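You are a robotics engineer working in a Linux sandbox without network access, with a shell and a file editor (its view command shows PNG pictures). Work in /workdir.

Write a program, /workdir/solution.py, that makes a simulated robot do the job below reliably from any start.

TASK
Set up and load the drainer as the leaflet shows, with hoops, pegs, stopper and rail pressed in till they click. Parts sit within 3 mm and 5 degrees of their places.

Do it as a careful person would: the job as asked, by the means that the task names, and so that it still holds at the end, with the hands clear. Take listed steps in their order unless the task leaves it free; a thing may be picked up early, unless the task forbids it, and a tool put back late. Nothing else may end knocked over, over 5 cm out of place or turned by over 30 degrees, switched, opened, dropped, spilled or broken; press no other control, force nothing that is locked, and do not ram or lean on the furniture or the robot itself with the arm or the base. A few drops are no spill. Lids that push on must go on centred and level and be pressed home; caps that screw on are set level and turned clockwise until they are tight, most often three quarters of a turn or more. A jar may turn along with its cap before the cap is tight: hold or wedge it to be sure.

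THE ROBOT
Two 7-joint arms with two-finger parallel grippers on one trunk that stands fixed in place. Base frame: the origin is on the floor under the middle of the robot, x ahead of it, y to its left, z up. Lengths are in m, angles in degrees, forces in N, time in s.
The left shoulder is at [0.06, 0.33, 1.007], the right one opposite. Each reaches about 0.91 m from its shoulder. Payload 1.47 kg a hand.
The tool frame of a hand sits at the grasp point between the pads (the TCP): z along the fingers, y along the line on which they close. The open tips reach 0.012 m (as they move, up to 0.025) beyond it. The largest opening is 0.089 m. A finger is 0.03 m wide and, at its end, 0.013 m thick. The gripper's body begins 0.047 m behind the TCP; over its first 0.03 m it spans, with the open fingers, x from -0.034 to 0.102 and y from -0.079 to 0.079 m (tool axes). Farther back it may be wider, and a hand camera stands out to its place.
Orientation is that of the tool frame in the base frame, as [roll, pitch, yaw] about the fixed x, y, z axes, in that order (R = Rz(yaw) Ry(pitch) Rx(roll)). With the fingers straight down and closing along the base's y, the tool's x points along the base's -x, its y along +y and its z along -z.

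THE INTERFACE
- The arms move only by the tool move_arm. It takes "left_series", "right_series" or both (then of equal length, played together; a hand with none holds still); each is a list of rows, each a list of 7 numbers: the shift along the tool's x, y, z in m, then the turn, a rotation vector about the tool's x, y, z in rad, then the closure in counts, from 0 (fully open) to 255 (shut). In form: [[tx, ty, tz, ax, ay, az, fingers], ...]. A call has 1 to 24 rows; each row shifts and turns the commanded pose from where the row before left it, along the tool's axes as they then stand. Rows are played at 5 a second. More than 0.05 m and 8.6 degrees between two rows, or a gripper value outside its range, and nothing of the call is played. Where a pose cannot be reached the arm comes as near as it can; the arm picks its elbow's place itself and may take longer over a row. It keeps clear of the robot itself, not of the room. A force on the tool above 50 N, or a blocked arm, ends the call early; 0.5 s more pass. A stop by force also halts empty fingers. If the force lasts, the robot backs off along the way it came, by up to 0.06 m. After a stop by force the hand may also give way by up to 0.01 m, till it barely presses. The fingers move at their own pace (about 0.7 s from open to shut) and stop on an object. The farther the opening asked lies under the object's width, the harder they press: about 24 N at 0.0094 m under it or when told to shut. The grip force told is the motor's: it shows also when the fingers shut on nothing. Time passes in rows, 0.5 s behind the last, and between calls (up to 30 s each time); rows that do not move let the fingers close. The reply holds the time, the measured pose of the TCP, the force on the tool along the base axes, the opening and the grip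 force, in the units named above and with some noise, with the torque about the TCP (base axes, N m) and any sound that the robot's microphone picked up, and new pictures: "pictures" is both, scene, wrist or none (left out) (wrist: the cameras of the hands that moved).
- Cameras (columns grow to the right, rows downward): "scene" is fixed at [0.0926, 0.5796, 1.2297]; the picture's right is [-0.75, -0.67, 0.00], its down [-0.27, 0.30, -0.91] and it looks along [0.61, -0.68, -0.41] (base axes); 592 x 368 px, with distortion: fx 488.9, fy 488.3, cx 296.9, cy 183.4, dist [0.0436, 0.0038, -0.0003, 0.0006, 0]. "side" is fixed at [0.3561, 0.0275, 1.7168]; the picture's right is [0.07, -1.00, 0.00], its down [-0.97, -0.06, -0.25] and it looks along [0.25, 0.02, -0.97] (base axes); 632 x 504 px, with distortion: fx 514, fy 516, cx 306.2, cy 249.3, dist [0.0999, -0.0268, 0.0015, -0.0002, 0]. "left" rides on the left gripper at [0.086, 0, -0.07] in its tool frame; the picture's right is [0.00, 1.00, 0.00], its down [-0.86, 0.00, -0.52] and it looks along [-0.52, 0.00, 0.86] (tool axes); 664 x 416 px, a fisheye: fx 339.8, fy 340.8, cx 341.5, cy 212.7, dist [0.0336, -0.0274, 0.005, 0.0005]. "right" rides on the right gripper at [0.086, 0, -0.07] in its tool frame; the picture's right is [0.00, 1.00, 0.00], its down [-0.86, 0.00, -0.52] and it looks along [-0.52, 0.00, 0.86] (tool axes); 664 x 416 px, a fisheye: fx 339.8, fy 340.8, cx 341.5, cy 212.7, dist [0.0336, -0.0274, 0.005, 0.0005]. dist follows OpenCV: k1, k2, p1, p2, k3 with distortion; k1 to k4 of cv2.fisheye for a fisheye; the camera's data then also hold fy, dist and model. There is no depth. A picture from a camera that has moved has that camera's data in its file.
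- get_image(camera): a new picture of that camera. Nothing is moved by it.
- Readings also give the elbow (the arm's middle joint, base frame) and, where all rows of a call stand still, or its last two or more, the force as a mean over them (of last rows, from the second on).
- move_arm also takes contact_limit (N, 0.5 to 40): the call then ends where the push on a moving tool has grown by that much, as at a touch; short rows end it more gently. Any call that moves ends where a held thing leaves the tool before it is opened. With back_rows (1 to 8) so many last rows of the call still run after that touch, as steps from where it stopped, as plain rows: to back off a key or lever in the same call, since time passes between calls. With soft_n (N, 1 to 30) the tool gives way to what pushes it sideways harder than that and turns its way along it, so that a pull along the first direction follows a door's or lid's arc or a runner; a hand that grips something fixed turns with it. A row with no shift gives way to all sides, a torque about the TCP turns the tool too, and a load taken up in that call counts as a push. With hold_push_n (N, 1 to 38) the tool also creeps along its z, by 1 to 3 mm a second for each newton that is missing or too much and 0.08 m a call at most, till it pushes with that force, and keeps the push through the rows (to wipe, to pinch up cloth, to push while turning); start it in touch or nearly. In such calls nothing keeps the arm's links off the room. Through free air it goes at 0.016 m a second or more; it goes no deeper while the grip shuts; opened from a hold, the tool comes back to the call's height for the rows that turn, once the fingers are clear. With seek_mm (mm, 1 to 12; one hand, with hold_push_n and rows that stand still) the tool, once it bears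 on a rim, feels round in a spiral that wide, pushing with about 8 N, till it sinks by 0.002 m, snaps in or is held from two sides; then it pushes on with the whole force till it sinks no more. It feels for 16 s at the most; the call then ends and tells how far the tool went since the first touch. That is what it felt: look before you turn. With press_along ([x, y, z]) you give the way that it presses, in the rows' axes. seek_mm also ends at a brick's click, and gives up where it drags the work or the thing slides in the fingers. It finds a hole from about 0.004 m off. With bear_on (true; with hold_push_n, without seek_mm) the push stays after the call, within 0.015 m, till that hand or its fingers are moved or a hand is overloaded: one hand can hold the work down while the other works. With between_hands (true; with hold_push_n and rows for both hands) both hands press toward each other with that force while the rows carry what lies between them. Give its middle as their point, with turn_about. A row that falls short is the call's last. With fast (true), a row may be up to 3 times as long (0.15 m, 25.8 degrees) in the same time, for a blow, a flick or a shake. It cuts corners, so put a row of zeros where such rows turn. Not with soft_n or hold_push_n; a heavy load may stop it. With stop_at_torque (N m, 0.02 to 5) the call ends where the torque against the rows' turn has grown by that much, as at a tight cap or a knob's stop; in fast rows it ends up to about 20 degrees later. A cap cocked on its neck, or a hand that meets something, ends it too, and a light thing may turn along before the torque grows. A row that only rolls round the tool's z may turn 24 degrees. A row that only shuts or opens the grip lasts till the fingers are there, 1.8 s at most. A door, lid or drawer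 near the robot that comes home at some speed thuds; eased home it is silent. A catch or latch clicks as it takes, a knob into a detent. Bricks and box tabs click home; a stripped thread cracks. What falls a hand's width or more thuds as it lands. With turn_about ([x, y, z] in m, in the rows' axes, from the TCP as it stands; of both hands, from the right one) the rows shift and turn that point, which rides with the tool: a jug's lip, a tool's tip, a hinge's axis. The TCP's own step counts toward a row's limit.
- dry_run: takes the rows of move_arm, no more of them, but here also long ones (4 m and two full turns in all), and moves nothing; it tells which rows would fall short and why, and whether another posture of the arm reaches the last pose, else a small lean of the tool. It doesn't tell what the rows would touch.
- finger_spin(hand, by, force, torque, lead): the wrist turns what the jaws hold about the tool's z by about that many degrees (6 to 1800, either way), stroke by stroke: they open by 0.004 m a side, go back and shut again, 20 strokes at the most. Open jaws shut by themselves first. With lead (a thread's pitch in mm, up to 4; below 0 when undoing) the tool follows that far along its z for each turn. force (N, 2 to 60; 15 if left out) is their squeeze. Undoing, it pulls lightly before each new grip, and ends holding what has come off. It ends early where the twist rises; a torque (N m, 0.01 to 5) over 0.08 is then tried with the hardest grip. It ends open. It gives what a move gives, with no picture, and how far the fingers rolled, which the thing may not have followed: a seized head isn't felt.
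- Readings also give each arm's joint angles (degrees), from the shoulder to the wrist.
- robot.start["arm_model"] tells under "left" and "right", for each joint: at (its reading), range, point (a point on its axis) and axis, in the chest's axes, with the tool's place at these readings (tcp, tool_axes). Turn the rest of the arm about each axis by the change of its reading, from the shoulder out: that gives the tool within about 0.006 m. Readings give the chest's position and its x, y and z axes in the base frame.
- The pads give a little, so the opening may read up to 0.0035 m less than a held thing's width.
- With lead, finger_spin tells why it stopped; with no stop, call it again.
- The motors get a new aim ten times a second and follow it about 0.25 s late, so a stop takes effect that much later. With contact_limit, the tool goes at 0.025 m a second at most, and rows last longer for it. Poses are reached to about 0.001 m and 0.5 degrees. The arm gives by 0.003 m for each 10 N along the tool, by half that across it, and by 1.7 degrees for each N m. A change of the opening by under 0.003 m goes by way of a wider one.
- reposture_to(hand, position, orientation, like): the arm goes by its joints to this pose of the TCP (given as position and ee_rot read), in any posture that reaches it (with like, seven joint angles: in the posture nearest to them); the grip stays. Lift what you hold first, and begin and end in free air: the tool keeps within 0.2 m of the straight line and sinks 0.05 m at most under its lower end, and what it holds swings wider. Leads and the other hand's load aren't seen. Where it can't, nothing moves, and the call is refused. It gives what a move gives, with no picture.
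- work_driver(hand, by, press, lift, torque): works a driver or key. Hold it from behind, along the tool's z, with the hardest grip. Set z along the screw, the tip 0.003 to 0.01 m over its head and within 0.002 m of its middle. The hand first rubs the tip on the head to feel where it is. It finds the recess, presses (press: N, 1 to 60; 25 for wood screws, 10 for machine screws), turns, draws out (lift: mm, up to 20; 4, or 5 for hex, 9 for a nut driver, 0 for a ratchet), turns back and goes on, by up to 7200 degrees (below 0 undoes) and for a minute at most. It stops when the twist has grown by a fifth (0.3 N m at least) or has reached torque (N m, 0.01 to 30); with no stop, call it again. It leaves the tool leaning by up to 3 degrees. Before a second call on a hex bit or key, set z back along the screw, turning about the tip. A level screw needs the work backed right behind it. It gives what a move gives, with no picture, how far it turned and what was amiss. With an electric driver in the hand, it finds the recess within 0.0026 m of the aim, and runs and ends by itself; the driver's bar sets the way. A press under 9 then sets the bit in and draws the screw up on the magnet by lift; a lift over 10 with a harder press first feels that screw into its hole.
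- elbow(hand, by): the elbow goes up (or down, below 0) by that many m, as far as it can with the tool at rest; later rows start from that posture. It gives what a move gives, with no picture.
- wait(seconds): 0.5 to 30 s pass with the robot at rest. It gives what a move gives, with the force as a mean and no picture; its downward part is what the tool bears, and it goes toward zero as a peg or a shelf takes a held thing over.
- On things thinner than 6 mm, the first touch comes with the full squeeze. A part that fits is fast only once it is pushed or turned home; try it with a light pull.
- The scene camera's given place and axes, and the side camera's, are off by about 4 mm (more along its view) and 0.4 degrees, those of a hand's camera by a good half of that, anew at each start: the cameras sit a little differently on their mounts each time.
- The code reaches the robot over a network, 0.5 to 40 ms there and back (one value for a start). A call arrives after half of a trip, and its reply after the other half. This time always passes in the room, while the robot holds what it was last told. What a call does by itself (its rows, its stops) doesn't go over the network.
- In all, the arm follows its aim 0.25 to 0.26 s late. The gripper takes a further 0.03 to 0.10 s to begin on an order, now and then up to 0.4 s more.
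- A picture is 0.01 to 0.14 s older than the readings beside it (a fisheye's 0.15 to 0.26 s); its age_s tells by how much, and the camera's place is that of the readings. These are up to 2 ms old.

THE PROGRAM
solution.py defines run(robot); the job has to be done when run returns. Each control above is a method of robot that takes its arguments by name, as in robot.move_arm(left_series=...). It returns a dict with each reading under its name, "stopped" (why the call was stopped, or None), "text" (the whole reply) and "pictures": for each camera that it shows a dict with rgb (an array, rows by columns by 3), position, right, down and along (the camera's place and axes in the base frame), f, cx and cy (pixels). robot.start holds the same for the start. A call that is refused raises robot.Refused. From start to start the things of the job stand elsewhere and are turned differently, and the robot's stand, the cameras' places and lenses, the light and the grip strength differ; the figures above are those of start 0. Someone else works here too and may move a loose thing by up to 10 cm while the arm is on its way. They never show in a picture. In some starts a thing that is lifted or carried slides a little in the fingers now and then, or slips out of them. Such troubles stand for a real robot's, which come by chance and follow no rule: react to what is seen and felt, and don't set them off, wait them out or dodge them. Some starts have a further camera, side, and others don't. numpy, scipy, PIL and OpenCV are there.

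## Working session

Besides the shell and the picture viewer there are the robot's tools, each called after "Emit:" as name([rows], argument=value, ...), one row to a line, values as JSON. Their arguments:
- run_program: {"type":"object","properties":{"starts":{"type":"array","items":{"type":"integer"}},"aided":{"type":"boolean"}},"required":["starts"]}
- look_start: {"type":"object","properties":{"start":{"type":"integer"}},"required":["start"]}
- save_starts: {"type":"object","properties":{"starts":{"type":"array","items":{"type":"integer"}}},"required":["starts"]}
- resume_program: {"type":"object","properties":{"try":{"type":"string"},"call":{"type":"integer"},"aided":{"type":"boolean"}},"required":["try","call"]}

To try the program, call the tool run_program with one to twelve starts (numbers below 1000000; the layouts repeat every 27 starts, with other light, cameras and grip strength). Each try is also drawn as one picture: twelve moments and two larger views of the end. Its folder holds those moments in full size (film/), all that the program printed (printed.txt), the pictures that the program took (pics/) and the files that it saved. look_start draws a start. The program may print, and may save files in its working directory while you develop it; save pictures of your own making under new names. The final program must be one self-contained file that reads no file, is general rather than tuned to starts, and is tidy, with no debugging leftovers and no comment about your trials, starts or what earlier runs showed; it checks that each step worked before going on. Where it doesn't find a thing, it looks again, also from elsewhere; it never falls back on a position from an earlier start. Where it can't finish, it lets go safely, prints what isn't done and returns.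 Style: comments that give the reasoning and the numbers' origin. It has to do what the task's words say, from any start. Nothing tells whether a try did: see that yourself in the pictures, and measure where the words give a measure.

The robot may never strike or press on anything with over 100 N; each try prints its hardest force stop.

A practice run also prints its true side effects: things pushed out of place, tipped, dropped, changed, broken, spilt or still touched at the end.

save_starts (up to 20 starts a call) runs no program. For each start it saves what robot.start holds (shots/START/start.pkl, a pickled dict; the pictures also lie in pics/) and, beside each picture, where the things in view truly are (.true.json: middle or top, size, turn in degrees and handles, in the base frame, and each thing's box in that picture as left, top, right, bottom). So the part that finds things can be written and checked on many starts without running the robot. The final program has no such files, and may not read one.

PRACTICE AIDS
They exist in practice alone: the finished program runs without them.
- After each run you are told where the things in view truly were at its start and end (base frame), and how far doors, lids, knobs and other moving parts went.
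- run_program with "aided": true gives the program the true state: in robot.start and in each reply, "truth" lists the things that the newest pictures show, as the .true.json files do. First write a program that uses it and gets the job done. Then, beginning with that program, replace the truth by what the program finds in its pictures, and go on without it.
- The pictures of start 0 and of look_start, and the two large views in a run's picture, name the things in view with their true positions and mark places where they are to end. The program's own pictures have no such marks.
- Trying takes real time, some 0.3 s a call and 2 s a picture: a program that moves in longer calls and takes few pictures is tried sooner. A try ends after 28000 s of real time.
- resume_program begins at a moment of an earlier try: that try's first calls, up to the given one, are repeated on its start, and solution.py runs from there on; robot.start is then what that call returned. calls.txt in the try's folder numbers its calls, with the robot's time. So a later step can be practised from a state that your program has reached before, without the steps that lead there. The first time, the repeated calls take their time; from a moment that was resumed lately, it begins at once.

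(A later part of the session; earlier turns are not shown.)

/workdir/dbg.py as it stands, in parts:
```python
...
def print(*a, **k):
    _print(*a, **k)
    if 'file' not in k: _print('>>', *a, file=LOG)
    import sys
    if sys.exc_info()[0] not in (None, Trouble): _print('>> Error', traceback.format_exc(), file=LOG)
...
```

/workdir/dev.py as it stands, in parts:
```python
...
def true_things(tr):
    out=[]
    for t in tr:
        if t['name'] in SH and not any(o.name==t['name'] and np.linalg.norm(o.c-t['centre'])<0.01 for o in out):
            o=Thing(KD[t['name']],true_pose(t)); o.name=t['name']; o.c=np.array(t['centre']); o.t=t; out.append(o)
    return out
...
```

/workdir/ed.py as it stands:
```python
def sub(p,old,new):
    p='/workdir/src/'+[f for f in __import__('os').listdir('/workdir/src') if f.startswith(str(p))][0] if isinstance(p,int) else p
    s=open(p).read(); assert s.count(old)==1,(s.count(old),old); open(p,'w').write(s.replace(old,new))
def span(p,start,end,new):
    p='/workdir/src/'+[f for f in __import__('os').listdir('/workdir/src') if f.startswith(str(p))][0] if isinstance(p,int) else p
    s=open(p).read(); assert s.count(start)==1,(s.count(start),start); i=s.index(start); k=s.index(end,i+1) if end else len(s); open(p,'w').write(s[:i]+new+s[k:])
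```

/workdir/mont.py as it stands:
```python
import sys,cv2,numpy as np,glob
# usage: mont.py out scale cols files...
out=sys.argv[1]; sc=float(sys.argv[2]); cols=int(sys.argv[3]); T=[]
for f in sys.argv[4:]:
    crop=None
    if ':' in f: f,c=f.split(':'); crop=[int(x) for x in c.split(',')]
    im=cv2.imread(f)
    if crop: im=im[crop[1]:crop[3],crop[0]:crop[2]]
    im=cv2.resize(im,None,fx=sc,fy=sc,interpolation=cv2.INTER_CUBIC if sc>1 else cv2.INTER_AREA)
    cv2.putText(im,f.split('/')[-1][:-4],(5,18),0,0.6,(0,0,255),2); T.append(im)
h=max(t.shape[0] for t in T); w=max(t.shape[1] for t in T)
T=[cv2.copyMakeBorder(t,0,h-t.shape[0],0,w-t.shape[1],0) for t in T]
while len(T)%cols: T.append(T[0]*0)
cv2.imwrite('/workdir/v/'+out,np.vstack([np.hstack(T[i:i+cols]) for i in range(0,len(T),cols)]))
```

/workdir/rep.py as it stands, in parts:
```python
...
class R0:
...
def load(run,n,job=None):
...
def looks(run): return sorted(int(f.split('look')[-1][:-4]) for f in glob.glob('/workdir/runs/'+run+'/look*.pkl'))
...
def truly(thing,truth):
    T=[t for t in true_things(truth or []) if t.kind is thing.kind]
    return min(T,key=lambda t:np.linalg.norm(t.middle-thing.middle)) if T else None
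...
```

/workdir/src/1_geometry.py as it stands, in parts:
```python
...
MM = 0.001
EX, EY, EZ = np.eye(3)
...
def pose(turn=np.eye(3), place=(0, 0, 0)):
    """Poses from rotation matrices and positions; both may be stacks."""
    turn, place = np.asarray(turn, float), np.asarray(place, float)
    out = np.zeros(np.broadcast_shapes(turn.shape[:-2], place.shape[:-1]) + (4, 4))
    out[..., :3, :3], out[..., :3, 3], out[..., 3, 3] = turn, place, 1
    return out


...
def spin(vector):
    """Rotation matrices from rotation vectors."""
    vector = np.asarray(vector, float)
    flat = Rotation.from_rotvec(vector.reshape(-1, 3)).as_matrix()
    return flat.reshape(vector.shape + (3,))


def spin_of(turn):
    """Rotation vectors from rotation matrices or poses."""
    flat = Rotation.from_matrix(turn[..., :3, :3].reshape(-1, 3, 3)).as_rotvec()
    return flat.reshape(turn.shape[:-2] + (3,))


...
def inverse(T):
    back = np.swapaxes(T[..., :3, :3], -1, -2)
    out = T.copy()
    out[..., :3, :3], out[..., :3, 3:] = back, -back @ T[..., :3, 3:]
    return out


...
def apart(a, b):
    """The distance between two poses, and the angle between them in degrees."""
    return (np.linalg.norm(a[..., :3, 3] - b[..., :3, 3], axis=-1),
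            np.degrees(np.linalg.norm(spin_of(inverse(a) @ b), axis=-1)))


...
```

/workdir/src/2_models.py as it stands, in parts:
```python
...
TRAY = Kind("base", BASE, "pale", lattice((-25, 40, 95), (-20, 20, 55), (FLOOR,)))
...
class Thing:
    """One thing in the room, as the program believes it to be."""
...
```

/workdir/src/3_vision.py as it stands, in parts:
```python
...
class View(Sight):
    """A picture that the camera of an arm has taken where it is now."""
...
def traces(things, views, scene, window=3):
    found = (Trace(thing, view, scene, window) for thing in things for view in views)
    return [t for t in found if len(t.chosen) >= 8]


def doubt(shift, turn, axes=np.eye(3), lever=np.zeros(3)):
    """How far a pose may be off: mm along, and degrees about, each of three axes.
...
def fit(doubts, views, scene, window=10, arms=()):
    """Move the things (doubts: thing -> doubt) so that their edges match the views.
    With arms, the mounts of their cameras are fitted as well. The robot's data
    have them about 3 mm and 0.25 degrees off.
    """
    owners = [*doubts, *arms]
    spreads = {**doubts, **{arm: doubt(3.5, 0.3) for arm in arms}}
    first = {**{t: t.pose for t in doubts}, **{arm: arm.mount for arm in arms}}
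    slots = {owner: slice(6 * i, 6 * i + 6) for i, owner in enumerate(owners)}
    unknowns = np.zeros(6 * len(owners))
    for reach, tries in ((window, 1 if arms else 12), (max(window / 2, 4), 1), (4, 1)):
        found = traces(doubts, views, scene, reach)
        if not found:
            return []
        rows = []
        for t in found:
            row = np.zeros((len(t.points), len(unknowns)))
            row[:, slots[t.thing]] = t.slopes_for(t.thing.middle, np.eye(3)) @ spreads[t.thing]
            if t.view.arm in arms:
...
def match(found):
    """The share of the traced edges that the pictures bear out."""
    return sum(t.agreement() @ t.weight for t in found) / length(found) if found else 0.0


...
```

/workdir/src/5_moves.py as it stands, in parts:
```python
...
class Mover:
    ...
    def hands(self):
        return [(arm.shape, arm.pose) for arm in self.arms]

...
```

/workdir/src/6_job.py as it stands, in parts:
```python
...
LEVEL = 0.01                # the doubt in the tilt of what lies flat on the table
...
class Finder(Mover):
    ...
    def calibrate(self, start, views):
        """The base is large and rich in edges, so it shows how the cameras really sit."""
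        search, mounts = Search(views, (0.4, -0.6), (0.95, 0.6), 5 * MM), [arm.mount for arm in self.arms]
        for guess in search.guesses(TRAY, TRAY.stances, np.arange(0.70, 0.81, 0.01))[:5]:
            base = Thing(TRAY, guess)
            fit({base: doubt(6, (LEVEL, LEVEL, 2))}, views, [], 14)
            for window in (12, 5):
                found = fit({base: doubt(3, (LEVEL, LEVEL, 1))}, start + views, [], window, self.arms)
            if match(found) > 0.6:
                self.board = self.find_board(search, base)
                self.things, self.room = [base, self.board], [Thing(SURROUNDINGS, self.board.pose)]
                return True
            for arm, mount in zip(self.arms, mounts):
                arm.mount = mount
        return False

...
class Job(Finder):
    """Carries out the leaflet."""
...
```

```bash
cd /workdir && grep -v "^  #" runs/060_start200/log.txt | cut -c1-200 | grep -v "suspects\|tales" | head -120
```

```text
      fit base w12 match 0.82 n[87, 97, 175, 205, 144, 49, 182, 203, 168, 64] moved [-1.1  0.2  0.7] 0.0deg err[0.3 0.  0.5] tilt 0.0/0
      fit base w5 match 0.82 n[87, 97, 175, 205, 144, 49, 182, 203, 168, 64] moved [ 0.  0. -0.] 0.0deg err[0.3 0.  0.5] tilt 0.0/0
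   admit saucer [0.48 0.48 0.46 0.46 0.  ] [715.8 190.7 813.2] err[-0.2 -0.3  0.2] tilt 89.4/89 [715.4 255.9 812.8] err[-0.6 -0.1 -0.2] tilt 89.5/89
   admit glass [0.63 0.57 0.   0.   0.  ] [570.4 185.  788.2] err[-0.6  0.   0.2] tilt 0.1/180 [570.4 275.6 788. ] err[-0.6  0.6  0. ] tilt 0.2/180
   admit rail [0.7 0.  0.  0.  0. ] [ 711.3 -190.1  811.5] err[ 0.3 -0.1 -0.5] tilt 0.1/0
   admit hoop [0.78 0.71 0.69 0.   0.  ] [561.1  15.1 791.3] err[0.1 0.1 0.3] tilt 0.6/0 [561.1 105.1 791. ] err[ 0.1  0.1 -0. ] tilt 0.3/0 [561.1  60.2 791.1] err[0.1 0.2 0.1] tilt 0.4/0
   admit cup [0.72 0.53 0.   0.   0.  ] [ 689.7 -294.5  795.1] err[ 0.7 -0.5 -0.9] tilt 0.4/0
   admit peg [0.71 0.69 0.   0.   0.  ] [561.1 -80.3 780.3] err[ 0.1 -0.3 -0.7] tilt 0.5/0 [560.7 -35.6 780.3] err[-0.3 -0.6 -0.7] tilt 1.0/0
   admit divider [0 0]
   admit stopper [0.62 0.   0.   0.   0.  ] [ 813.2 -271.2  751.7] err[ 0.2 -0.2 -0.3] tilt 0.3/0
   admit divider [0 0 0 0 0]
   admit divider [0 0 0 0 0]
   admit divider [0 0 0 0 0]
   admit divider [0 0 0 0 0]
   admit divider [0.45 0.45 0.41 0.39 0.38] [ 718.5 -178.2  774.4] err[ 66.5 164.8  16.4] tilt 89.7/90
== step 0 rail call 61 t219
   fetch rail right cost 0.3 w5+12 z[ 0.34 -0.   -0.94] x[0.94 0.   0.34]
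      fit rail match 0.83 tint 0.00 n[43] moved [ 0.   0.  -0.1] 0.7deg err[ 0.4 -0.1 -0.6] tilt 0.6/0 cpu 0.0
   watch [-0.07  0.27  0.1 ] cpu 0.8
      fit rail match 0.77 tint 0.36 n[65, 17] moved [-0.8 -0.  -0.2] 0.0deg err[-0.5 -0.3 -0.8] tilt 0.2/0 cpu 0.9
      fit base match 0.81 tint 0.81 n[76, 192] moved [-0.1 -0.3  0.1] 0.0deg err[ 0.2 -0.3  0.6] tilt 0.0/0 cpu 0.2
   aim rail True [ 0.4 -0.7 15.2]
   land rail True [ 0.8  0.2 -0.3]
   press True
      fit base match 0.83 tint 0.92 n[80, 189] moved [-0.1 -0.1  0.1] 0.0deg err[ 0.1 -0.2  0.6] tilt 0.0/0 cpu 0.3
      fit rail match 0.83 tint 0.00 n[55, 49] moved [-0.  -0.6 -1.5] 0.4deg err[ 0.3 -0.7 -1. ] tilt 0.2/0 cpu 0.1
   locate rail True 0.0 mm 0.0 deg
== step 1 cup call 86 t280
   fetch cup right cost 0.6 w57+12 z[ 0.04 -0.34 -0.94] x[ 0.09 -0.94  0.34]
      fit cup match 0.88 tint 0.53 n[48] moved [-0.8  0.1  0.1] 0.3deg err[-0.2 -0.4 -0.9] tilt 0.1/0 cpu 0.1
   watch [-0.08  0.28  0.06] cpu 0.8
      fit cup match 0.78 tint 0.36 n[20, 52] moved [ 0.6  0.  -0.2] 0.2deg err[ 0.4 -0.3 -0.5] tilt 0.2/0 cpu 0.9
      fit base match 0.84 tint 0.66 n[47, 169] moved [ 0.5 -0.1  0.2] 0.0deg err[ 0.7 -0.2  0.7] tilt 0.0/0 cpu 0.2
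      fit rail match 0.73 tint 0.00 n[61, 16] moved [-0.6  0.4 -1.4] 0.2deg err[-0.1  0.4 -0.8] tilt 0.1/0 cpu 0.1
   locate rail True 0.0 mm 0.0 deg
   aim cup True [-0.4 -0.  15.7]
   sink cup  [-0. -0.  1.]
      fit base match 0.88 tint 0.83 n[37, 156] moved [-0.1 -0.1  0. ] 0.0deg err[ 0.2 -0.2  0.6] tilt 0.0/0 cpu 0.3
      fit rail match 0.72 tint 0.00 n[47, 10] moved [-0.5  0.2 -1.6] 0.3deg err[-0.1  0.1 -1. ] tilt 0.1/0 cpu 0.1
   locate rail True 0.0 mm 0.0 deg
      fit cup match 0.84 tint 0.57 n[34, 49] moved [ 0.5 -1.4 -1.2] 0.4deg err[ 0.  -0.9 -0.6] tilt 1.2/2 cpu 0.1
   locate cup True 1.4 mm 1.2 deg
== step 2 divider call 113 t320
   plan divider 7.9 cpu 4
   fetch divider right cost 7.9 w37+12 z[-0.05  0.44 -0.89] x[ 1.    0.03 -0.04]
      NOFIT divider match 0.37 tint 0.00 n[18] moved [0. 0. 0.] 0.0deg err[ 66.5 164.8  16.4] tilt 89.7/90 cpu 0.2
   admit divider [0.46 0.45 0.44 0.44 0.43] [ 630.8 -314.3  784.8] err[-21.2  28.7  26.8] tilt 86.7/90
>> divider: the divider was not where it had been
== step 2 divider call 121 t368
   fetch divider left cost 2.0 w12+12 z[ 0.41 -0.51 -0.76] x[0.91 0.17 0.37]
      fit divider match 0.69 tint 0.20 n[16] moved [ 1.3 -5.3  0.6] 4.0deg err[-19.9  23.4  27.4] tilt 86.1/90 cpu 0.1
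>> divider: the divider has shifted
== step 2 divider call 125 t389
   fetch divider left cost 2.2 w12+12 z[ 0.43 -0.48 -0.76] x[0.9  0.24 0.36]
      fit divider match 0.75 tint 0.21 n[15] moved [-0.2 -1.5  0.1] 0.4deg err[-20.1  21.9  27.5] tilt 86.1/90 cpu 0.1
   admit divider [0.32 0.31 0.29 0.29 0.27] [ 652.  -350.   762.4] err[-0.  -7.   4.4] tilt 89.6/90
>> divider: the hand did not close well on the divider
== step 2 divider call 144 t420
   plan divider None cpu 5
   admit divider [0.35 0.35 0.33 0.31 0.31] [ 652.4 -345.5  758.5] err[ 0.4 -2.5  0.5] tilt 89.5/90
>> divider: no grip on the divider was within reach
== step 2 divider call 148 t459
   plan divider 6.7 cpu 5
   fetch divider right cost 6.7 w84+12 z[ 0.01 -0.16 -0.99] x[-0.01 -0.99  0.16]
      fit divider match 0.71 tint 0.20 n[17] moved [-0.5  0.7 -0.1] 0.9deg err[-0.1 -1.8  0.5] tilt 89.5/90 cpu 0.1
   watch [-0.29 -0.15  0.05] cpu 0.6
      fit divider match 0.91 tint 0.64 n[8, 15] moved [-0.2  1.3  0.5] 7.1deg err[-0.1 -0.8  1. ] tilt 90.7/91 cpu 0.3
== step 2 divider call 165 t521
   fetch divider right cost 3.2 w3+12 z[-0.17  0.01 -0.98] x[ 0.98  0.   -0.17]
ENOUGH
>> Error Traceback (most recent call last):
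  File "solution.py", line 2342, in run
    try: _run(Spy(robot))
         ~~~~^^^^^^^^^^^^
  File "solution.py", line 2208, in run
    stage()
    ~~~~~^^
  File "solution.py", line 2178, in work
    self.do(step)
    ~~~~~~~^^^^^^
  File "solution.py", line 2269, in new
    t0 = time.process_time(); r = old(s, *a, **k)
                                  ~~~^^^^^^^^^^^^
  File "solution.py", line 2090, in do
    elif arm := arm or self.pick_up(step):
                       ~~~~~~~~~~~~^^^^^^
  File "solution.py", line 2059, in pick_up
    self.fetch(thing, grip)
    ~~~~~~~~~~^^^^^^^^^^^^^
  File "solution.py", line 2269, in new
    t0 = time.process_time(); r = old(s, *a, **k)
                                  ~~~^^^^^^^^^^^^
  File "solution.py", line 1748, in fetch
    self.travel(arm, hover_over(thing.pose @ inverse(grip.hold)), grip.posture)
    ~~~~~~~~~~~^^^^^^^^^^^^^^^^^^^^^^^^^^^^^^^^^^^^^^^^^^^^^^^^^^^^^^^^^^^^^^^^
  File "solution.py", line 1262, in travel
    if not (self.get_to(arm, goal, posture) and arm.is_at(goal)):
            ~~~~~~~~~~~^^^^^^^^^^^^^^^^^^^^
  File "solution.py", line 1257, in get_to
    self.follow_route(arm, *way)
    ~~~~~~~~~~~~~~~~~^^^^^^^^^^^
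  File "solution.py", line 1189, in follow_route
    self.make_way(arm, track)
    ~~~~~~~~~~~~~^^^^^^^^^^^^
  File "solution.py", line 1186, in make_way
    self.park(self.other(arm))
    ~~~~~~~~~^^^^^^^^^^^^^^^^^
  File "solution.py", line 1207, in park
    self.withdraw(arm)
    ~~~~~~~~~~~~~^^^^^
  File "solution.py", line 1226, in withdraw
    arm.play(np.array(way[1:]))
    ~~~~~~~~^^^^^^^^^^^^^^^^^^^
  File "solution.py", line 956, in play
    return self.command(np.array(rows), **options) or len(goals) > 24 and self.play(goals[24:], **options)
           ~~~~~~~~~~~~^^^^^^^^^^^^^^^^^^^^^^^^^^^
  File "solution.py", line 931, in command
    reply = self.robot.move_arm(**{self.side + "_series": series}, **options)
  File "solution.py", line 2230, in call
    if s.t > LIMIT: raise Enough()
```

```bash
cd /workdir && grep -A32 "== step 2" runs/060_start207/log.txt | cut -c1-200; grep "admit stopper" runs/060_start207/log.txt; python3 mont.py a.png 0.64 3 runs/058_start207/pics/{173_left,177_left,187_right,189_right,193_left,197_left,199_left,202_right,207_left}.png
```

```text
== step 2 stopper call 70 t166
   fetch stopper right cost 1.0 w18+12 z[-0.17  0.   -0.98] x[ 0.98 -0.   -0.17]
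  #71 t173 r n13  p[ 418.7 -419.3 1050.1] e[-1.3  0.7  0.1] a[-0.4 -0.2 -0. ] F[0 0 0] w29.3  
  #72 t178 l n21  p[ 419.4  419.5 1051.3] e[-0.6 -0.5  1.3] a[ 0.1 -0.1 -0.2] F[0 0 0] w20.8  
  #73 t182 r reposture_to n0  p[ 469.4  -78.9 1050.4]  F[-1 -1  0] w29.3  
  #74 t185 r n11  p[610.9   7.8 861.4] e[-0.4  0.8 -0.1] a[0. 0. 0.] F[-1  0  0] w29.3  
  #75 t186 r n1  p[610.9   7.5 861.2] e[-0.4  0.5 -0.3] a[-0.1  0.   0.1] F[1 0 1] w29.3  
      fit stopper match 0.92 tint 0.49 n[6] moved [ 0.5 -0.  -0.1] 0.0deg err[ 0.8  0.  -0.1] tilt 0.1/0 cpu 0.1
  #76 t188 r n10 c3.0 p[611.7   7.1 816.6] e[-0.2  0.2  0.2] a[-0.1  0.1  0.1] F[0 0 0] w29.3  
  #77 t190 r n5 c3.0 p[608.    7.3 795.6] e[-0.2  0.3 -0.1] a[-0.1  0.1  0.1] F[0 0 0] w29.3  
  #78 t191 r n1 c3.0 p[607.9   6.9 792. ] e[ 0.4 -0.   0.2] a[-0.1  0.1  0.1] F[ 0 -1  1] w29.3  
  #79 t192 r n2  p[608.    7.  792.2] e[0.5 0.1 0.4] a[0.  0.1 0. ] F[ 0 -1  2] w17.5  
  #80 t193 r n3  p[607.8   6.8 803.8] e[ 0.3 -0.1  0. ] a[0.  0.1 0. ] F[ 0 -1  0] w17.5  
   tales [('p0 p1', 0.0), ('h0 p1', 7.6), ('h2 p1', 7.8), ('p0 r0', 8.1)] 11
  #81 t196 r n10  p[653.5 -32.9 824.7] e[ 0.5 -0.5 -0. ] a[-0.1  0.  -0.1] F[0 0 0] w17.5  
  #82 t200 l reposture_to n0  p[ 419.8  419.7 1050.5]  F[0 0 0] w20.8  
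  #83 t204 l n17  p[465.8 -30.7 864.3] e[-0.8  0.1 -0.4] a[ 0.1 -0.2  0. ] F[0 0 0] w20.8  
   watch [-0.3   0.    0.05] cpu 1.2
  #84 t205 l n1  p[465.8 -30.5 864.5] e[-0.8  0.3 -0.2] a[ 0.1 -0.2  0. ] F[-1  0  1] w20.8  
      fit stopper match 0.81 tint 0.24 n[5, 6] moved [-0.4  0.2  0.1] 0.0deg err[ 0.4 -0.5 -0.2] tilt 0.1/0 cpu 0.2
      fit base match 0.80 tint 0.91 n[73, 156] moved [-0.2 -0.4 -0.2] 0.2deg err[ 0.1 -0.6  0.5] tilt 0.0/0 cpu 0.5
  #85 t207 r n1 c3.0 p[653.1 -33.5 822.4] e[-0.3 -0.7  0.5] a[-0.1  0.   0.1] F[0 0 0] w17.5  
  #86 t207 r n1 c3.0 p[654.4 -32.1 819.5] e[1.  0.6 0.2] a[-0.1  0.  -0. ] F[0 1 0] w17.5  
  #87 t208 r n1 c3.0 p[653.1 -32.6 816.3] e[-0.3  0.1 -0.4] a[-0.1  0.   0.1] F[1 1 1] w17.5  
  #88 t209 r n1 c3.0 p[653.4 -32.8 813.8] e[ 0.1 -0.1 -0.3] a[-0.1  0.  -0. ] F[0 0 0] w17.5  
  #89 t210 r n1 c3.0 p[653.6 -32.8 811.1] e[ 0.3 -0.  -0.5] a[-0.1  0.  -0. ] F[0 0 0] w17.5  
   aim stopper True [ 0.1  0.2 10.6]
  #90 t212 r n15 c2.5 p[653.7 -32.7 801.7]  F[1 0 0] w17.5 TOUCH11 
   land stopper True [0.  0.3 1.2]
  #91 t214 r n12 c13 p[653.6 -32.6 800.1]  F[-1  0  0] w17.5 TOUCH5 heard: snap
   suspects {'r0': 4.0, 'h0': 5.9, 'h2': 6.6, 'p0': 3.6, 'p1': 4.3, 's0': 0.0}
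   tales [('p0 p1 s0', 0.0), ('p0 p1 r0', 7.0), ('h0 p1 s0', 7.6), ('h2 p1 s0', 7.8)] 15
   press True
   admit stopper [0.68 0.   0.   0.  ] [603.3   7.  764. ] err[0.3 0.  0. ] tilt 0.1/0[ WARN:0@0.043] global loadsave.cpp:275 findDecoder imread_('runs/058_start207/pics/177_left.png'): can't open/read file: check file path/integrity
Traceback (most recent call last):
  File "/workdir/mont.py", line 9, in <module>
    im=cv2.resize(im,None,fx=sc,fy=sc,interpolation=cv2.INTER_CUBIC if sc>1 else cv2.INTER_AREA)
cv2.error: OpenCV(4.12.0) /io/opencv/modules/imgproc/src/resize.cpp:4208: error: (-215:Assertion failed) !ssize.empty() in function 'resize'
```

View /workdir/v/a.png

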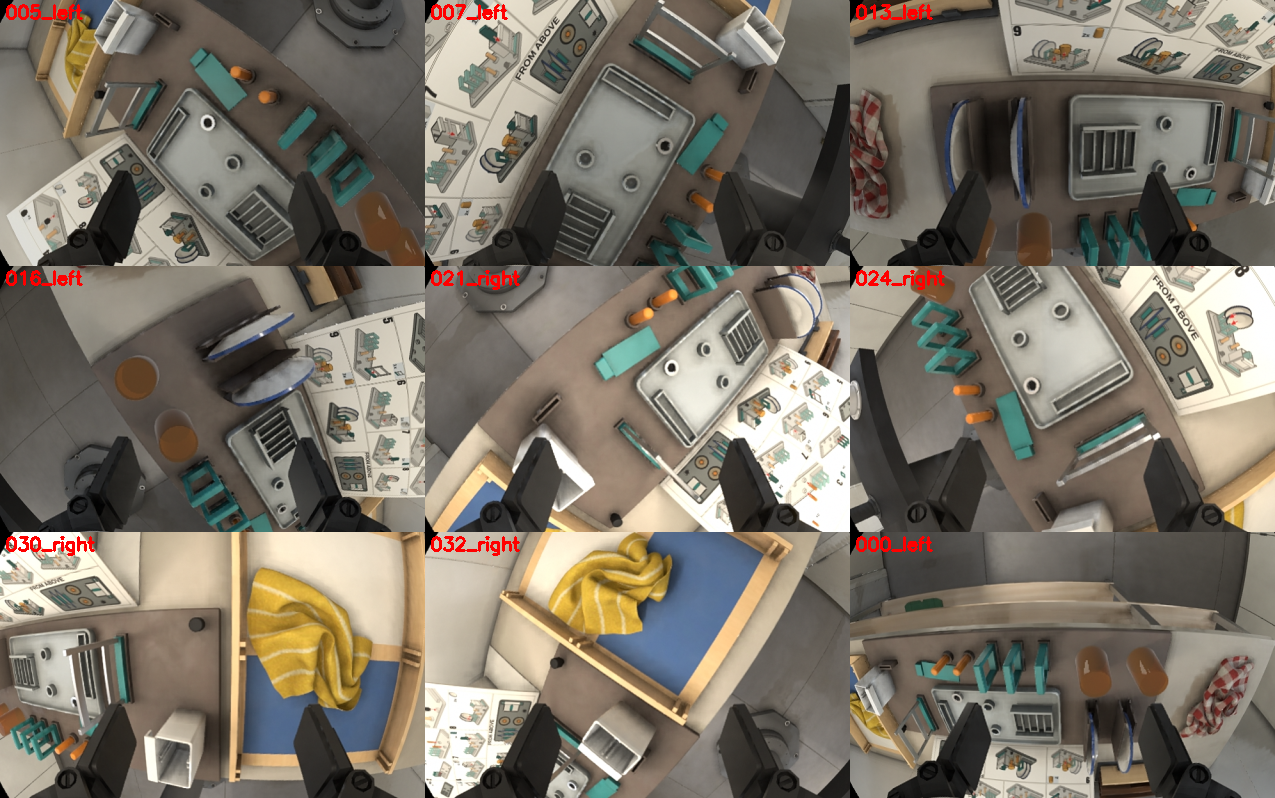

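```bash
cd /workdir && export OMP_NUM_THREADS=1 OPENBLAS_NUM_THREADS=1 && cat > cal.py <<'EOF'
from rep import *
def survey_views(run):
    r=R0(); r.start=pickle.load(open('/workdir/runs/%s/start.pkl'%run,'rb')); j=Job(r); j.nominal=[a.mount for a in j.arms]
    S=[View(r.start['pictures'][a.side]['rgb'],a,j.hands()) for a in j.arms]; V=[]; tr=list(r.start.get('truth') or [])
    for s,a in zip(S,j.arms): s.rgb=r.start['pictures'][a.side]['rgb']
    for n in looks(run)[:8]:
        d=pickle.load(open('/workdir/runs/%s/look%03d.pkl'%(run,n),'rb'))
        if d['state']['things']: break
        _,v,t=load(run,n,j); V+=v; tr+=t or []
    return j,S,V,tr
def show(j,S,V,tr,tag=''):
    base=j.things[0]; o=truly(base,tr); F=traces([base],S+V,[])
    print(tag,'err',((base.middle-o.middle)*1e3).round(1),'match %.3f'%match(F),np.array([match([f]) for f in F]),*['%s %s'%(((inverse(m)@a.mount)[:3,3]*1e3).round(1),np.degrees(spin_of(inverse(m)@a.mount)).round(2)) for a,m in zip(j.arms,j.nominal)],flush=True)
if __name__=='__main__':
    for run in sys.argv[1:]:
        j,S,V,tr=survey_views(run); t0=time.process_time(); j.calibrate(S,V); show(j,S,V,tr,run+' %.0fs'%(time.process_time()-t0))
EOF
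cat > t90.py <<'EOF'
from cal import *
j,S,V,tr=survey_views('060_start203')
j.calibrate(S,V); show(j,S,V,tr,'as is')
base=j.things[0]
for a,m in zip(j.arms,j.nominal): a.mount=m
base.pose=truly(base,tr).pose
for w in (12,5):
    fit({base: doubt(0.3, (LEVEL, LEVEL, 0.1))}, S+V, [], w, j.arms); show(j,S,V,tr,'true %d'%w)
fit({base: doubt(3, (LEVEL, LEVEL, 1))}, S+V, [], 5, j.arms); show(j,S,V,tr,'true free')
EOF
(python3 t90.py > sa0.txt 2>&1 & python3 cal.py $(ls runs | grep -E "^(054|060)_") > sa1.txt 2>&1; wait); cat sa0.txt sa1.txt; ls runs/*/start.pkl | wc -l; ls runs/*/start.pkl | sed 's/.*start\([0-9]*\)\/.*/\1/' | sort -nu | tr '\n' ' '
```

```text
as is err [-0.2 -1.6 -2.2] match 0.749 [0.71 0.66 0.85 0.9  0.83 0.75 0.81 0.58 0.58 0.41] [ 3.4  1.  -0.7] [ 0.02 -0.34  0.26] [3.2 4.9 3.2] [ 0.16 -0.76  0.47]
true 12 err [-0.  -0.1  0.8] match 0.836 [0.73 0.7  0.88 0.94 0.84 0.8  0.83 0.93 0.79 0.66] [ 0.5  2.2 -3.5] [-0.    0.05 -0.13] [2.2 2.7 5.8] [-0.32  0.01  0.05]
true 5 err [-0.  -0.1  1. ] match 0.837 [0.73 0.7  0.88 0.94 0.84 0.8  0.83 0.93 0.79 0.66] [ 0.6  2.3 -3.6] [ 0.01  0.04 -0.13] [2.1 2.7 5.6] [-0.34  0.02  0.04]
true free err [-0.  -0.1  1. ] match 0.837 [0.73 0.7  0.88 0.94 0.84 0.8  0.83 0.93 0.79 0.67] [ 0.6  2.3 -3.7] [ 0.02  0.04 -0.13] [2.1 2.6 5.6] [-0.34  0.02  0.04]
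054_start100 9s err [0.3 0.  1.1] match 0.828 [0.7  0.71 0.86 0.93 0.8  0.66 0.86 0.92 0.79 0.68] [ 2.6 -3.6 -3.8] [-0.3   0.12 -0.18] [ 2.2 -1.4 -3.2] [-0.09 -0.17 -0.16]
054_start101 10s err [0.3 0.  0.5] match 0.813 [0.67 0.7  0.84 0.91 0.77 0.6  0.86 0.92 0.79 0.68] [-0.8 -0.9  1.4] [-0.36  0.17  0.14] [ 1.7 -0.2  3.5] [-0.06 -0.04 -0.01]
054_start102 9s err [0.3 0.1 0.8] match 0.816 [0.69 0.75 0.8  0.91 0.73 0.59 0.88 0.93 0.79 0.69] [ 0.  -2.7 -0.6] [-0.11 -0.05 -0.25] [ 0.7 -0.7 -1.5] [ 0.1  -0.03 -0.22]
054_start103 8s err [ 0.2 -0.1  0.5] match 0.810 [0.68 0.7  0.81 0.89 0.74 0.61 0.87 0.92 0.8  0.68] [-0.4  4.7 -1.4] [-0.55  0.18 -0.26] [ 1.8  0.  -0.2] [-0.55  0.05 -0.05]
054_start105 9s err [ 0.3 -0.1  0. ] match 0.833 [0.73 0.69 0.85 0.92 0.8  0.66 0.87 0.93 0.78 0.71] [-1.1  1.8 -3. ] [-0.37  0.01  0.05] [0.2 1.9 4.1] [-0.14 -0.02  0.19]
054_start106 9s err [ 0.1 -0.3  0.4] match 0.803 [0.7  0.65 0.83 0.9  0.77 0.63 0.84 0.91 0.76 0.61] [ 1.7 -0.9  1.4] [-0.27  0.09  0.38] [0.6 1.  0.1] [-0.17 -0.05  0.28]
054_start107 9s err [ 0.1 -0.   0.4] match 0.799 [0.7  0.68 0.82 0.9  0.78 0.63 0.82 0.9  0.75 0.65] [-0.7 -0.5 -4.5] [ 0.04 -0.05  0.16] [-0.  -1.5  1.3] [-0.33 -0.13  0.01]
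054_start86 9s err [0.  0.  0.4] match 0.824 [0.76 0.7  0.81 0.93 0.72 0.72 0.88 0.91 0.84 0.69] [ 3.3 -1.2 -2.6] [-0.2  -0.14  0.01] [ 2.4  0.2 -4.6] [-0.21  0.17 -0.04]
060_start200 8s err [0.3 0.  0.5] match 0.825 [0.65 0.73 0.84 0.93 0.77 0.61 0.89 0.93 0.8  0.72] [-2.1 -2.2 -0.3] [-0.1   0.06 -0.05] [-1.1 -1.6 -0.8] [-0.26 -0.1   0.11]
060_start203 9s err [-0.2 -1.6 -2.2] match 0.749 [0.71 0.66 0.85 0.9  0.83 0.75 0.81 0.58 0.58 0.41] [ 3.4  1.  -0.7] [ 0.02 -0.34  0.26] [3.2 4.9 3.2] [ 0.16 -0.76  0.47]
060_start207 9s err [ 0.3 -0.1  0.6] match 0.828 [0.68 0.7  0.85 0.92 0.82 0.65 0.89 0.93 0.75 0.72] [-0.6  2.9 -2.7] [-0.26  0.01 -0.01] [ 2.6  0.7 -5.8] [-0.12  0.01  0.29]
116
0 1 2 3 5 7 9 10 12 14 16 17 18 19 22 37 38 54 56 58 60 62 64 67 69 77 86 89 90 93 95 96 97 98 99 100 101 102 103 105 106 107 200 203 207 
```

```bash
cd /workdir && ls runs/058_start207/pics/*.png | xargs -n1 basename | sed -n '/^1[5-9]\|^2[0-3]/p' | tr '\n' ' '; python3 mont.py b.png 0.64 3 $(ls runs/058_start207/pics/*.png | awk -F/ '$4>="173" && $4<"212"' | head -12)
```

```text
151_left.png 151_right.png 155_left.png 163_left.png 163_right.png 173_left.png 173_right.png 177_right.png 187_right.png 189_right.png 193_left.png 197_left.png 199_left.png 202_right.png 207_left.png 211_right.png 220_left.png 220_right.png 232_right.png 
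```

View /workdir/v/b.png

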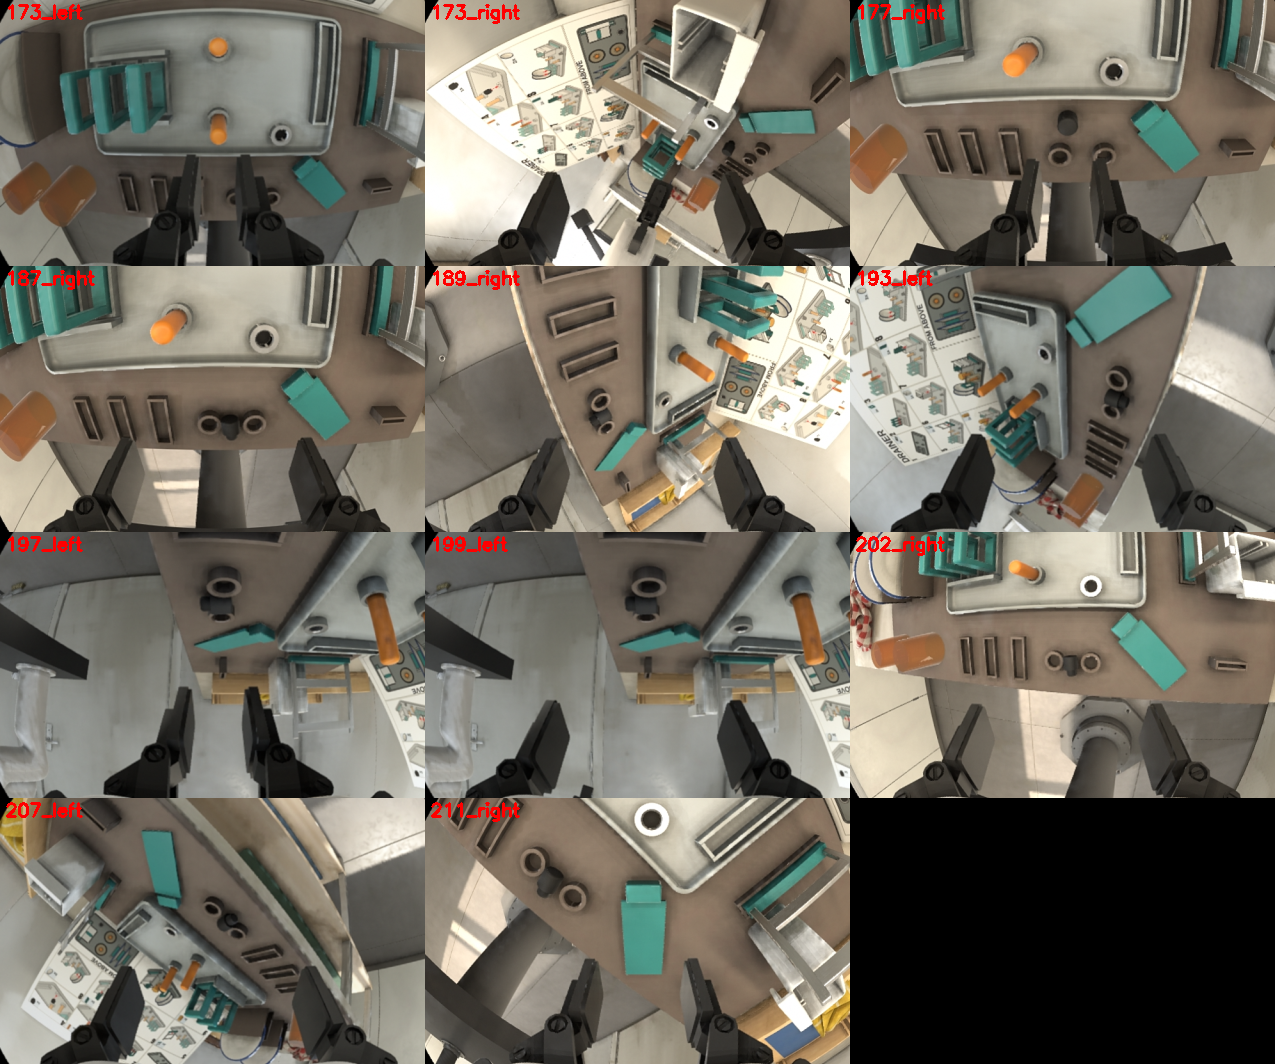

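```bash
cd /workdir && export OMP_NUM_THREADS=1 OPENBLAS_NUM_THREADS=1 && cat > t91.py <<'EOF'
import dev
from cal import *
_se=dev.settle_edges; TR=[None]
def se(slopes,found,start,blur,tries):
    if TR[0] and len(start)>6 and not start.any(): tries=TR[0]
    return _se(slopes,found,start,blur,tries)
dev.settle_edges=se
FL=doubt(3,(LEVEL,LEVEL,1))
def S0(j,base,S,V):
    fit({base: doubt(6, (LEVEL, LEVEL, 2))}, V, [], 14)
    for w in (12,5): fit({base:FL},S+V,[],w,j.arms)
def S1(j,base,S,V):
    fit({base: doubt(6, (LEVEL, LEVEL, 2))}, V, [], 14)
    TR[0]=12; fit({base:FL},S+V,[],14,j.arms); TR[0]=None
def S2(j,base,S,V):
    fit({base: doubt(6, (LEVEL, LEVEL, 2))}, V, [], 14)
    fit({base:FL},S+V,[],26,j.arms)
def S3(j,base,S,V):
    TR[0]=12; fit({base:doubt(5,(LEVEL,LEVEL,1.5))},S+V,[],24,j.arms); TR[0]=None
rng=np.random.default_rng(int(sys.argv[1]))
for run in sys.argv[2:]:
    j,S,V,tr=survey_views(run); base=Thing(TRAY,[t for t in true_things(tr) if t.kind is TRAY][0].pose); j.things=[base]
    fit({base: doubt(0.3, (LEVEL, LEVEL, 0.1))}, S+V, [], 12, j.arms); m0=match(fit({base:FL},S+V,[],5,j.arms)); P,M=base.pose,[a.mount for a in j.arms]
    for k in range(4):
        Ms=[m@pose(spin(np.radians(0.35)*rng.normal(size=3)),3.5*MM*rng.normal(size=3)) for m in M]; P0=pose(spin(np.radians(1.5)*rng.normal()*EZ)@P[:3,:3],P[:3,3]+rng.normal(size=3)*3*MM); out=[]
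        for f in (S0,S1,S2,S3):
            base.pose=P0
            for a,m in zip(j.arms,Ms): a.mount=m
            t0=time.process_time(); f(j,base,S,V); out.append('%s %+.3f %.0fs'%(f.__name__,match(traces([base],S+V,[]))-m0,time.process_time()-t0))
        print(run,'%.3f'%m0,*out,flush=True)
EOF
(timeout 280 python3 t91.py 1 060_start203 054_start100 054_start106 054_start86 > sa0.txt 2>&1 & timeout 280 python3 t91.py 2 060_start200 054_start107 054_start103 054_start105 > sa1.txt 2>&1; wait); cat sa0.txt sa1.txt
```

```text
060_start203 0.837 S0 +0.000 1s S1 +0.000 1s S2 +0.000 1s S3 +0.000 1s
060_start203 0.837 S0 +0.000 1s S1 +0.000 1s S2 +0.000 1s S3 +0.000 1s
060_start203 0.837 S0 +0.000 2s S1 +0.000 1s S2 -0.000 1s S3 +0.000 1s
060_start203 0.837 S0 +0.000 2s S1 +0.000 1s S2 +0.000 1s S3 +0.000 1s
054_start100 0.828 S0 +0.000 2s S1 -0.000 2s S2 +0.000 1s S3 +0.000 1s
054_start100 0.828 S0 +0.000 2s S1 -0.000 1s S2 +0.000 1s S3 +0.000 1s
054_start100 0.828 S0 +0.000 2s S1 -0.000 1s S2 +0.000 1s S3 -0.000 1s
054_start100 0.828 S0 +0.000 2s S1 -0.000 1s S2 -0.000 1s S3 -0.000 1s
054_start106 0.803 S0 +0.000 2s S1 -0.000 2s S2 -0.000 1s S3 -0.000 1s
054_start106 0.803 S0 +0.000 2s S1 +0.000 2s S2 -0.000 1s S3 +0.000 1s
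054_start106 0.803 S0 +0.000 2s S1 +0.000 1s S2 +0.000 1s S3 +0.000 1s
054_start106 0.803 S0 +0.000 2s S1 -0.000 1s S2 -0.000 1s S3 +0.000 1s
054_start86 0.824 S0 -0.062 2s S1 -0.000 2s S2 -0.000 2s S3 -0.000 1s
054_start86 0.824 S0 +0.000 2s S1 -0.000 2s S2 -0.000 1s S3 -0.000 1s
054_start86 0.824 S0 +0.000 2s S1 +0.000 1s S2 +0.000 1s S3 +0.000 1s
054_start86 0.824 S0 -0.000 2s S1 -0.000 1s S2 -0.000 1s S3 -0.000 1s
060_start200 0.825 S0 +0.000 1s S1 +0.000 1s S2 +0.000 1s S3 +0.000 1s
060_start200 0.825 S0 +0.000 1s S1 +0.000 1s S2 +0.000 1s S3 +0.000 1s
060_start200 0.825 S0 -0.000 2s S1 +0.000 1s S2 +0.000 1s S3 +0.000 1s
060_start200 0.825 S0 -0.000 2s S1 -0.000 1s S2 -0.000 1s S3 -0.000 1s
054_start107 0.799 S0 -0.053 2s S1 +0.000 1s S2 +0.000 1s S3 +0.000 1s
054_start107 0.799 S0 -0.067 2s S1 -0.000 1s S2 -0.000 1s S3 -0.000 1s
054_start107 0.799 S0 +0.001 2s S1 -0.000 1s S2 +0.000 1s S3 +0.000 1s
054_start107 0.799 S0 -0.000 2s S1 +0.001 1s S2 +0.000 1s S3 +0.000 1s
054_start103 0.810 S0 +0.000 2s S1 +0.001 1s S2 +0.001 1s S3 +0.000 1s
054_start103 0.810 S0 +0.000 2s S1 +0.000 2s S2 +0.000 1s S3 +0.000 1s
054_start103 0.810 S0 +0.000 2s S1 +0.000 1s S2 +0.000 1s S3 +0.000 1s
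054_start103 0.810 S0 +0.000 1s S1 +0.000 1s S2 +0.000 1s S3 +0.000 1s
054_start105 0.833 S0 +0.000 2s S1 +0.000 2s S2 +0.000 2s S3 +0.000 1s
054_start105 0.833 S0 +0.000 2s S1 -0.000 2s S2 +0.000 1s S3 +0.000 1s
054_start105 0.833 S0 +0.000 2s S1 +0.000 2s S2 +0.000 2s S3 +0.000 1s
054_start105 0.833 S0 +0.000 2s S1 -0.000 1s S2 -0.000 1s S3 -0.000 1s
```

```bash
cd /workdir && export OMP_NUM_THREADS=1 OPENBLAS_NUM_THREADS=1 && cat > e15.py <<'EOF'
from ed import *
sub(3, '((window, 1 if arms else 12), ', '((window, 12), ')
sub(6, '''            fit({base: doubt(6, (LEVEL, LEVEL, 2))}, views, [], 14)
            for window in (12, 5):
                found = fit({base: doubt(3, (LEVEL, LEVEL, 1))}, start + views, [], window, self.arms)
''', '''            # The mounts' errors shift an edge by up to 10 pixels, and the rim's two edges are only 4 apart.
            # So base and mounts are fitted together from the first, from wide to narrow.
            for window in (26, 18, 12, 5):
                found = fit({base: doubt(window / 5, (LEVEL, LEVEL, 1.5))}, start + views, [], window, self.arms)
''')
EOF
python3 e15.py; cat > t91.py <<'EOF'
from cal import *
rng=np.random.default_rng(int(sys.argv[1]))
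for run in sys.argv[2:]:
    j,S,V,tr=survey_views(run); j.find_board=lambda s,b: b
    j.calibrate(S,V); show(j,S,V,tr,run); M=[a.mount for a in j.arms]; m0=match(traces(j.things[:1],S+V,[])); out=[]
    for k in range(3):
        for a,m in zip(j.arms,M): a.mount=m@pose(spin(np.radians(0.45)*rng.normal(size=3)),4.5*MM*rng.normal(size=3))
        t0=time.process_time(); ok=j.calibrate(S,V); out.append('%s %+.3f %.0fs'%(ok,match(traces(j.things[:1],S+V,[]))-m0,time.process_time()-t0))
    print('    ',*out,flush=True)
EOF
(timeout 280 python3 t91.py 1 060_start203 054_start100 054_start106 054_start86 054_start102 060_start207 > sa0.txt 2>&1 & timeout 280 python3 t91.py 2 060_start200 054_start107 054_start103 054_start105 054_start101 057_start9 > sa1.txt 2>&1; wait); cut -c1-130 sa0.txt sa1.txt
```

```text
060_start203 err [-0.  -0.1  1. ] match 0.837 [0.73 0.7  0.88 0.94 0.84 0.8  0.83 0.93 0.79 0.67] [ 0.6  2.3 -3.7] [ 0.02  0.04 -0
     True +0.000 7s True +0.000 6s True -0.000 6s
054_start100 err [0.3 0.  1.1] match 0.828 [0.71 0.71 0.86 0.93 0.8  0.66 0.86 0.92 0.79 0.68] [ 2.6 -3.6 -3.8] [-0.31  0.12 -0.18
     True +0.000 6s True -0.000 7s True +0.000 6s
054_start106 err [ 0.1 -0.3  0.4] match 0.803 [0.7  0.66 0.83 0.9  0.77 0.63 0.84 0.91 0.76 0.61] [ 1.7 -0.9  1.4] [-0.27  0.09  0
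     True -0.000 7s True -0.000 7s True -0.000 7s
054_start86 err [0.  0.  0.4] match 0.824 [0.76 0.7  0.81 0.93 0.72 0.72 0.88 0.91 0.84 0.69] [ 3.3 -1.2 -2.6] [-0.2  -0.13  0.01]
     True -0.000 6s True +0.000 6s True +0.000 6s
054_start102 err [0.3 0.1 0.8] match 0.816 [0.69 0.75 0.8  0.91 0.73 0.59 0.88 0.93 0.79 0.69] [ 0.  -2.8 -0.6] [-0.11 -0.04 -0.25
     True +0.000 7s True +0.000 6s True +0.000 6s
060_start207 err [ 0.4 -0.1  0.6] match 0.827 [0.68 0.7  0.85 0.92 0.82 0.65 0.89 0.93 0.75 0.72] [-0.6  2.9 -2.7] [-0.26  0.01 -0
     True +0.000 6s True +0.000 6s True +0.000 6s
060_start200 err [0.3 0.  0.5] match 0.825 [0.65 0.73 0.84 0.93 0.77 0.61 0.89 0.93 0.8  0.72] [-2.1 -2.2 -0.3] [-0.1   0.06 -0.05
     True -0.000 6s True -0.000 7s True -0.000 7s
054_start107 err [ 0.1 -0.1  0.4] match 0.799 [0.7  0.68 0.82 0.9  0.78 0.63 0.82 0.9  0.76 0.65] [-0.7 -0.5 -4.5] [ 0.04 -0.06  0
     True +0.000 6s True -0.000 7s True -0.000 6s
054_start103 err [ 0.2 -0.1  0.5] match 0.810 [0.68 0.7  0.81 0.89 0.74 0.61 0.87 0.93 0.8  0.68] [-0.4  4.7 -1.4] [-0.56  0.18 -0
     True -0.000 7s True +0.000 7s True +0.000 6s
054_start105 err [ 0.3 -0.1  0. ] match 0.834 [0.73 0.69 0.85 0.92 0.8  0.66 0.87 0.93 0.78 0.71] [-1.1  1.8 -3. ] [-0.37  0.01  0
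     True -0.000 6s True -0.000 6s True -0.000 6s
054_start101 err [0.3 0.  0.5] match 0.813 [0.67 0.71 0.84 0.91 0.77 0.6  0.86 0.92 0.79 0.68] [-0.8 -0.9  1.4] [-0.35  0.18  0.14
     True -0.000 7s True -0.000 7s True -0.000 7s
057_start9 err [ 0.2 -0.1  0.7] match 0.825 [0.76 0.72 0.84 0.93 0.8  0.65 0.86 0.92 0.76 0.68] [ 0.8 -0.4  0.7] [ 0.11  0.   -0.0
     True -0.000 6s True -0.000 7s True -0.000 6s
```

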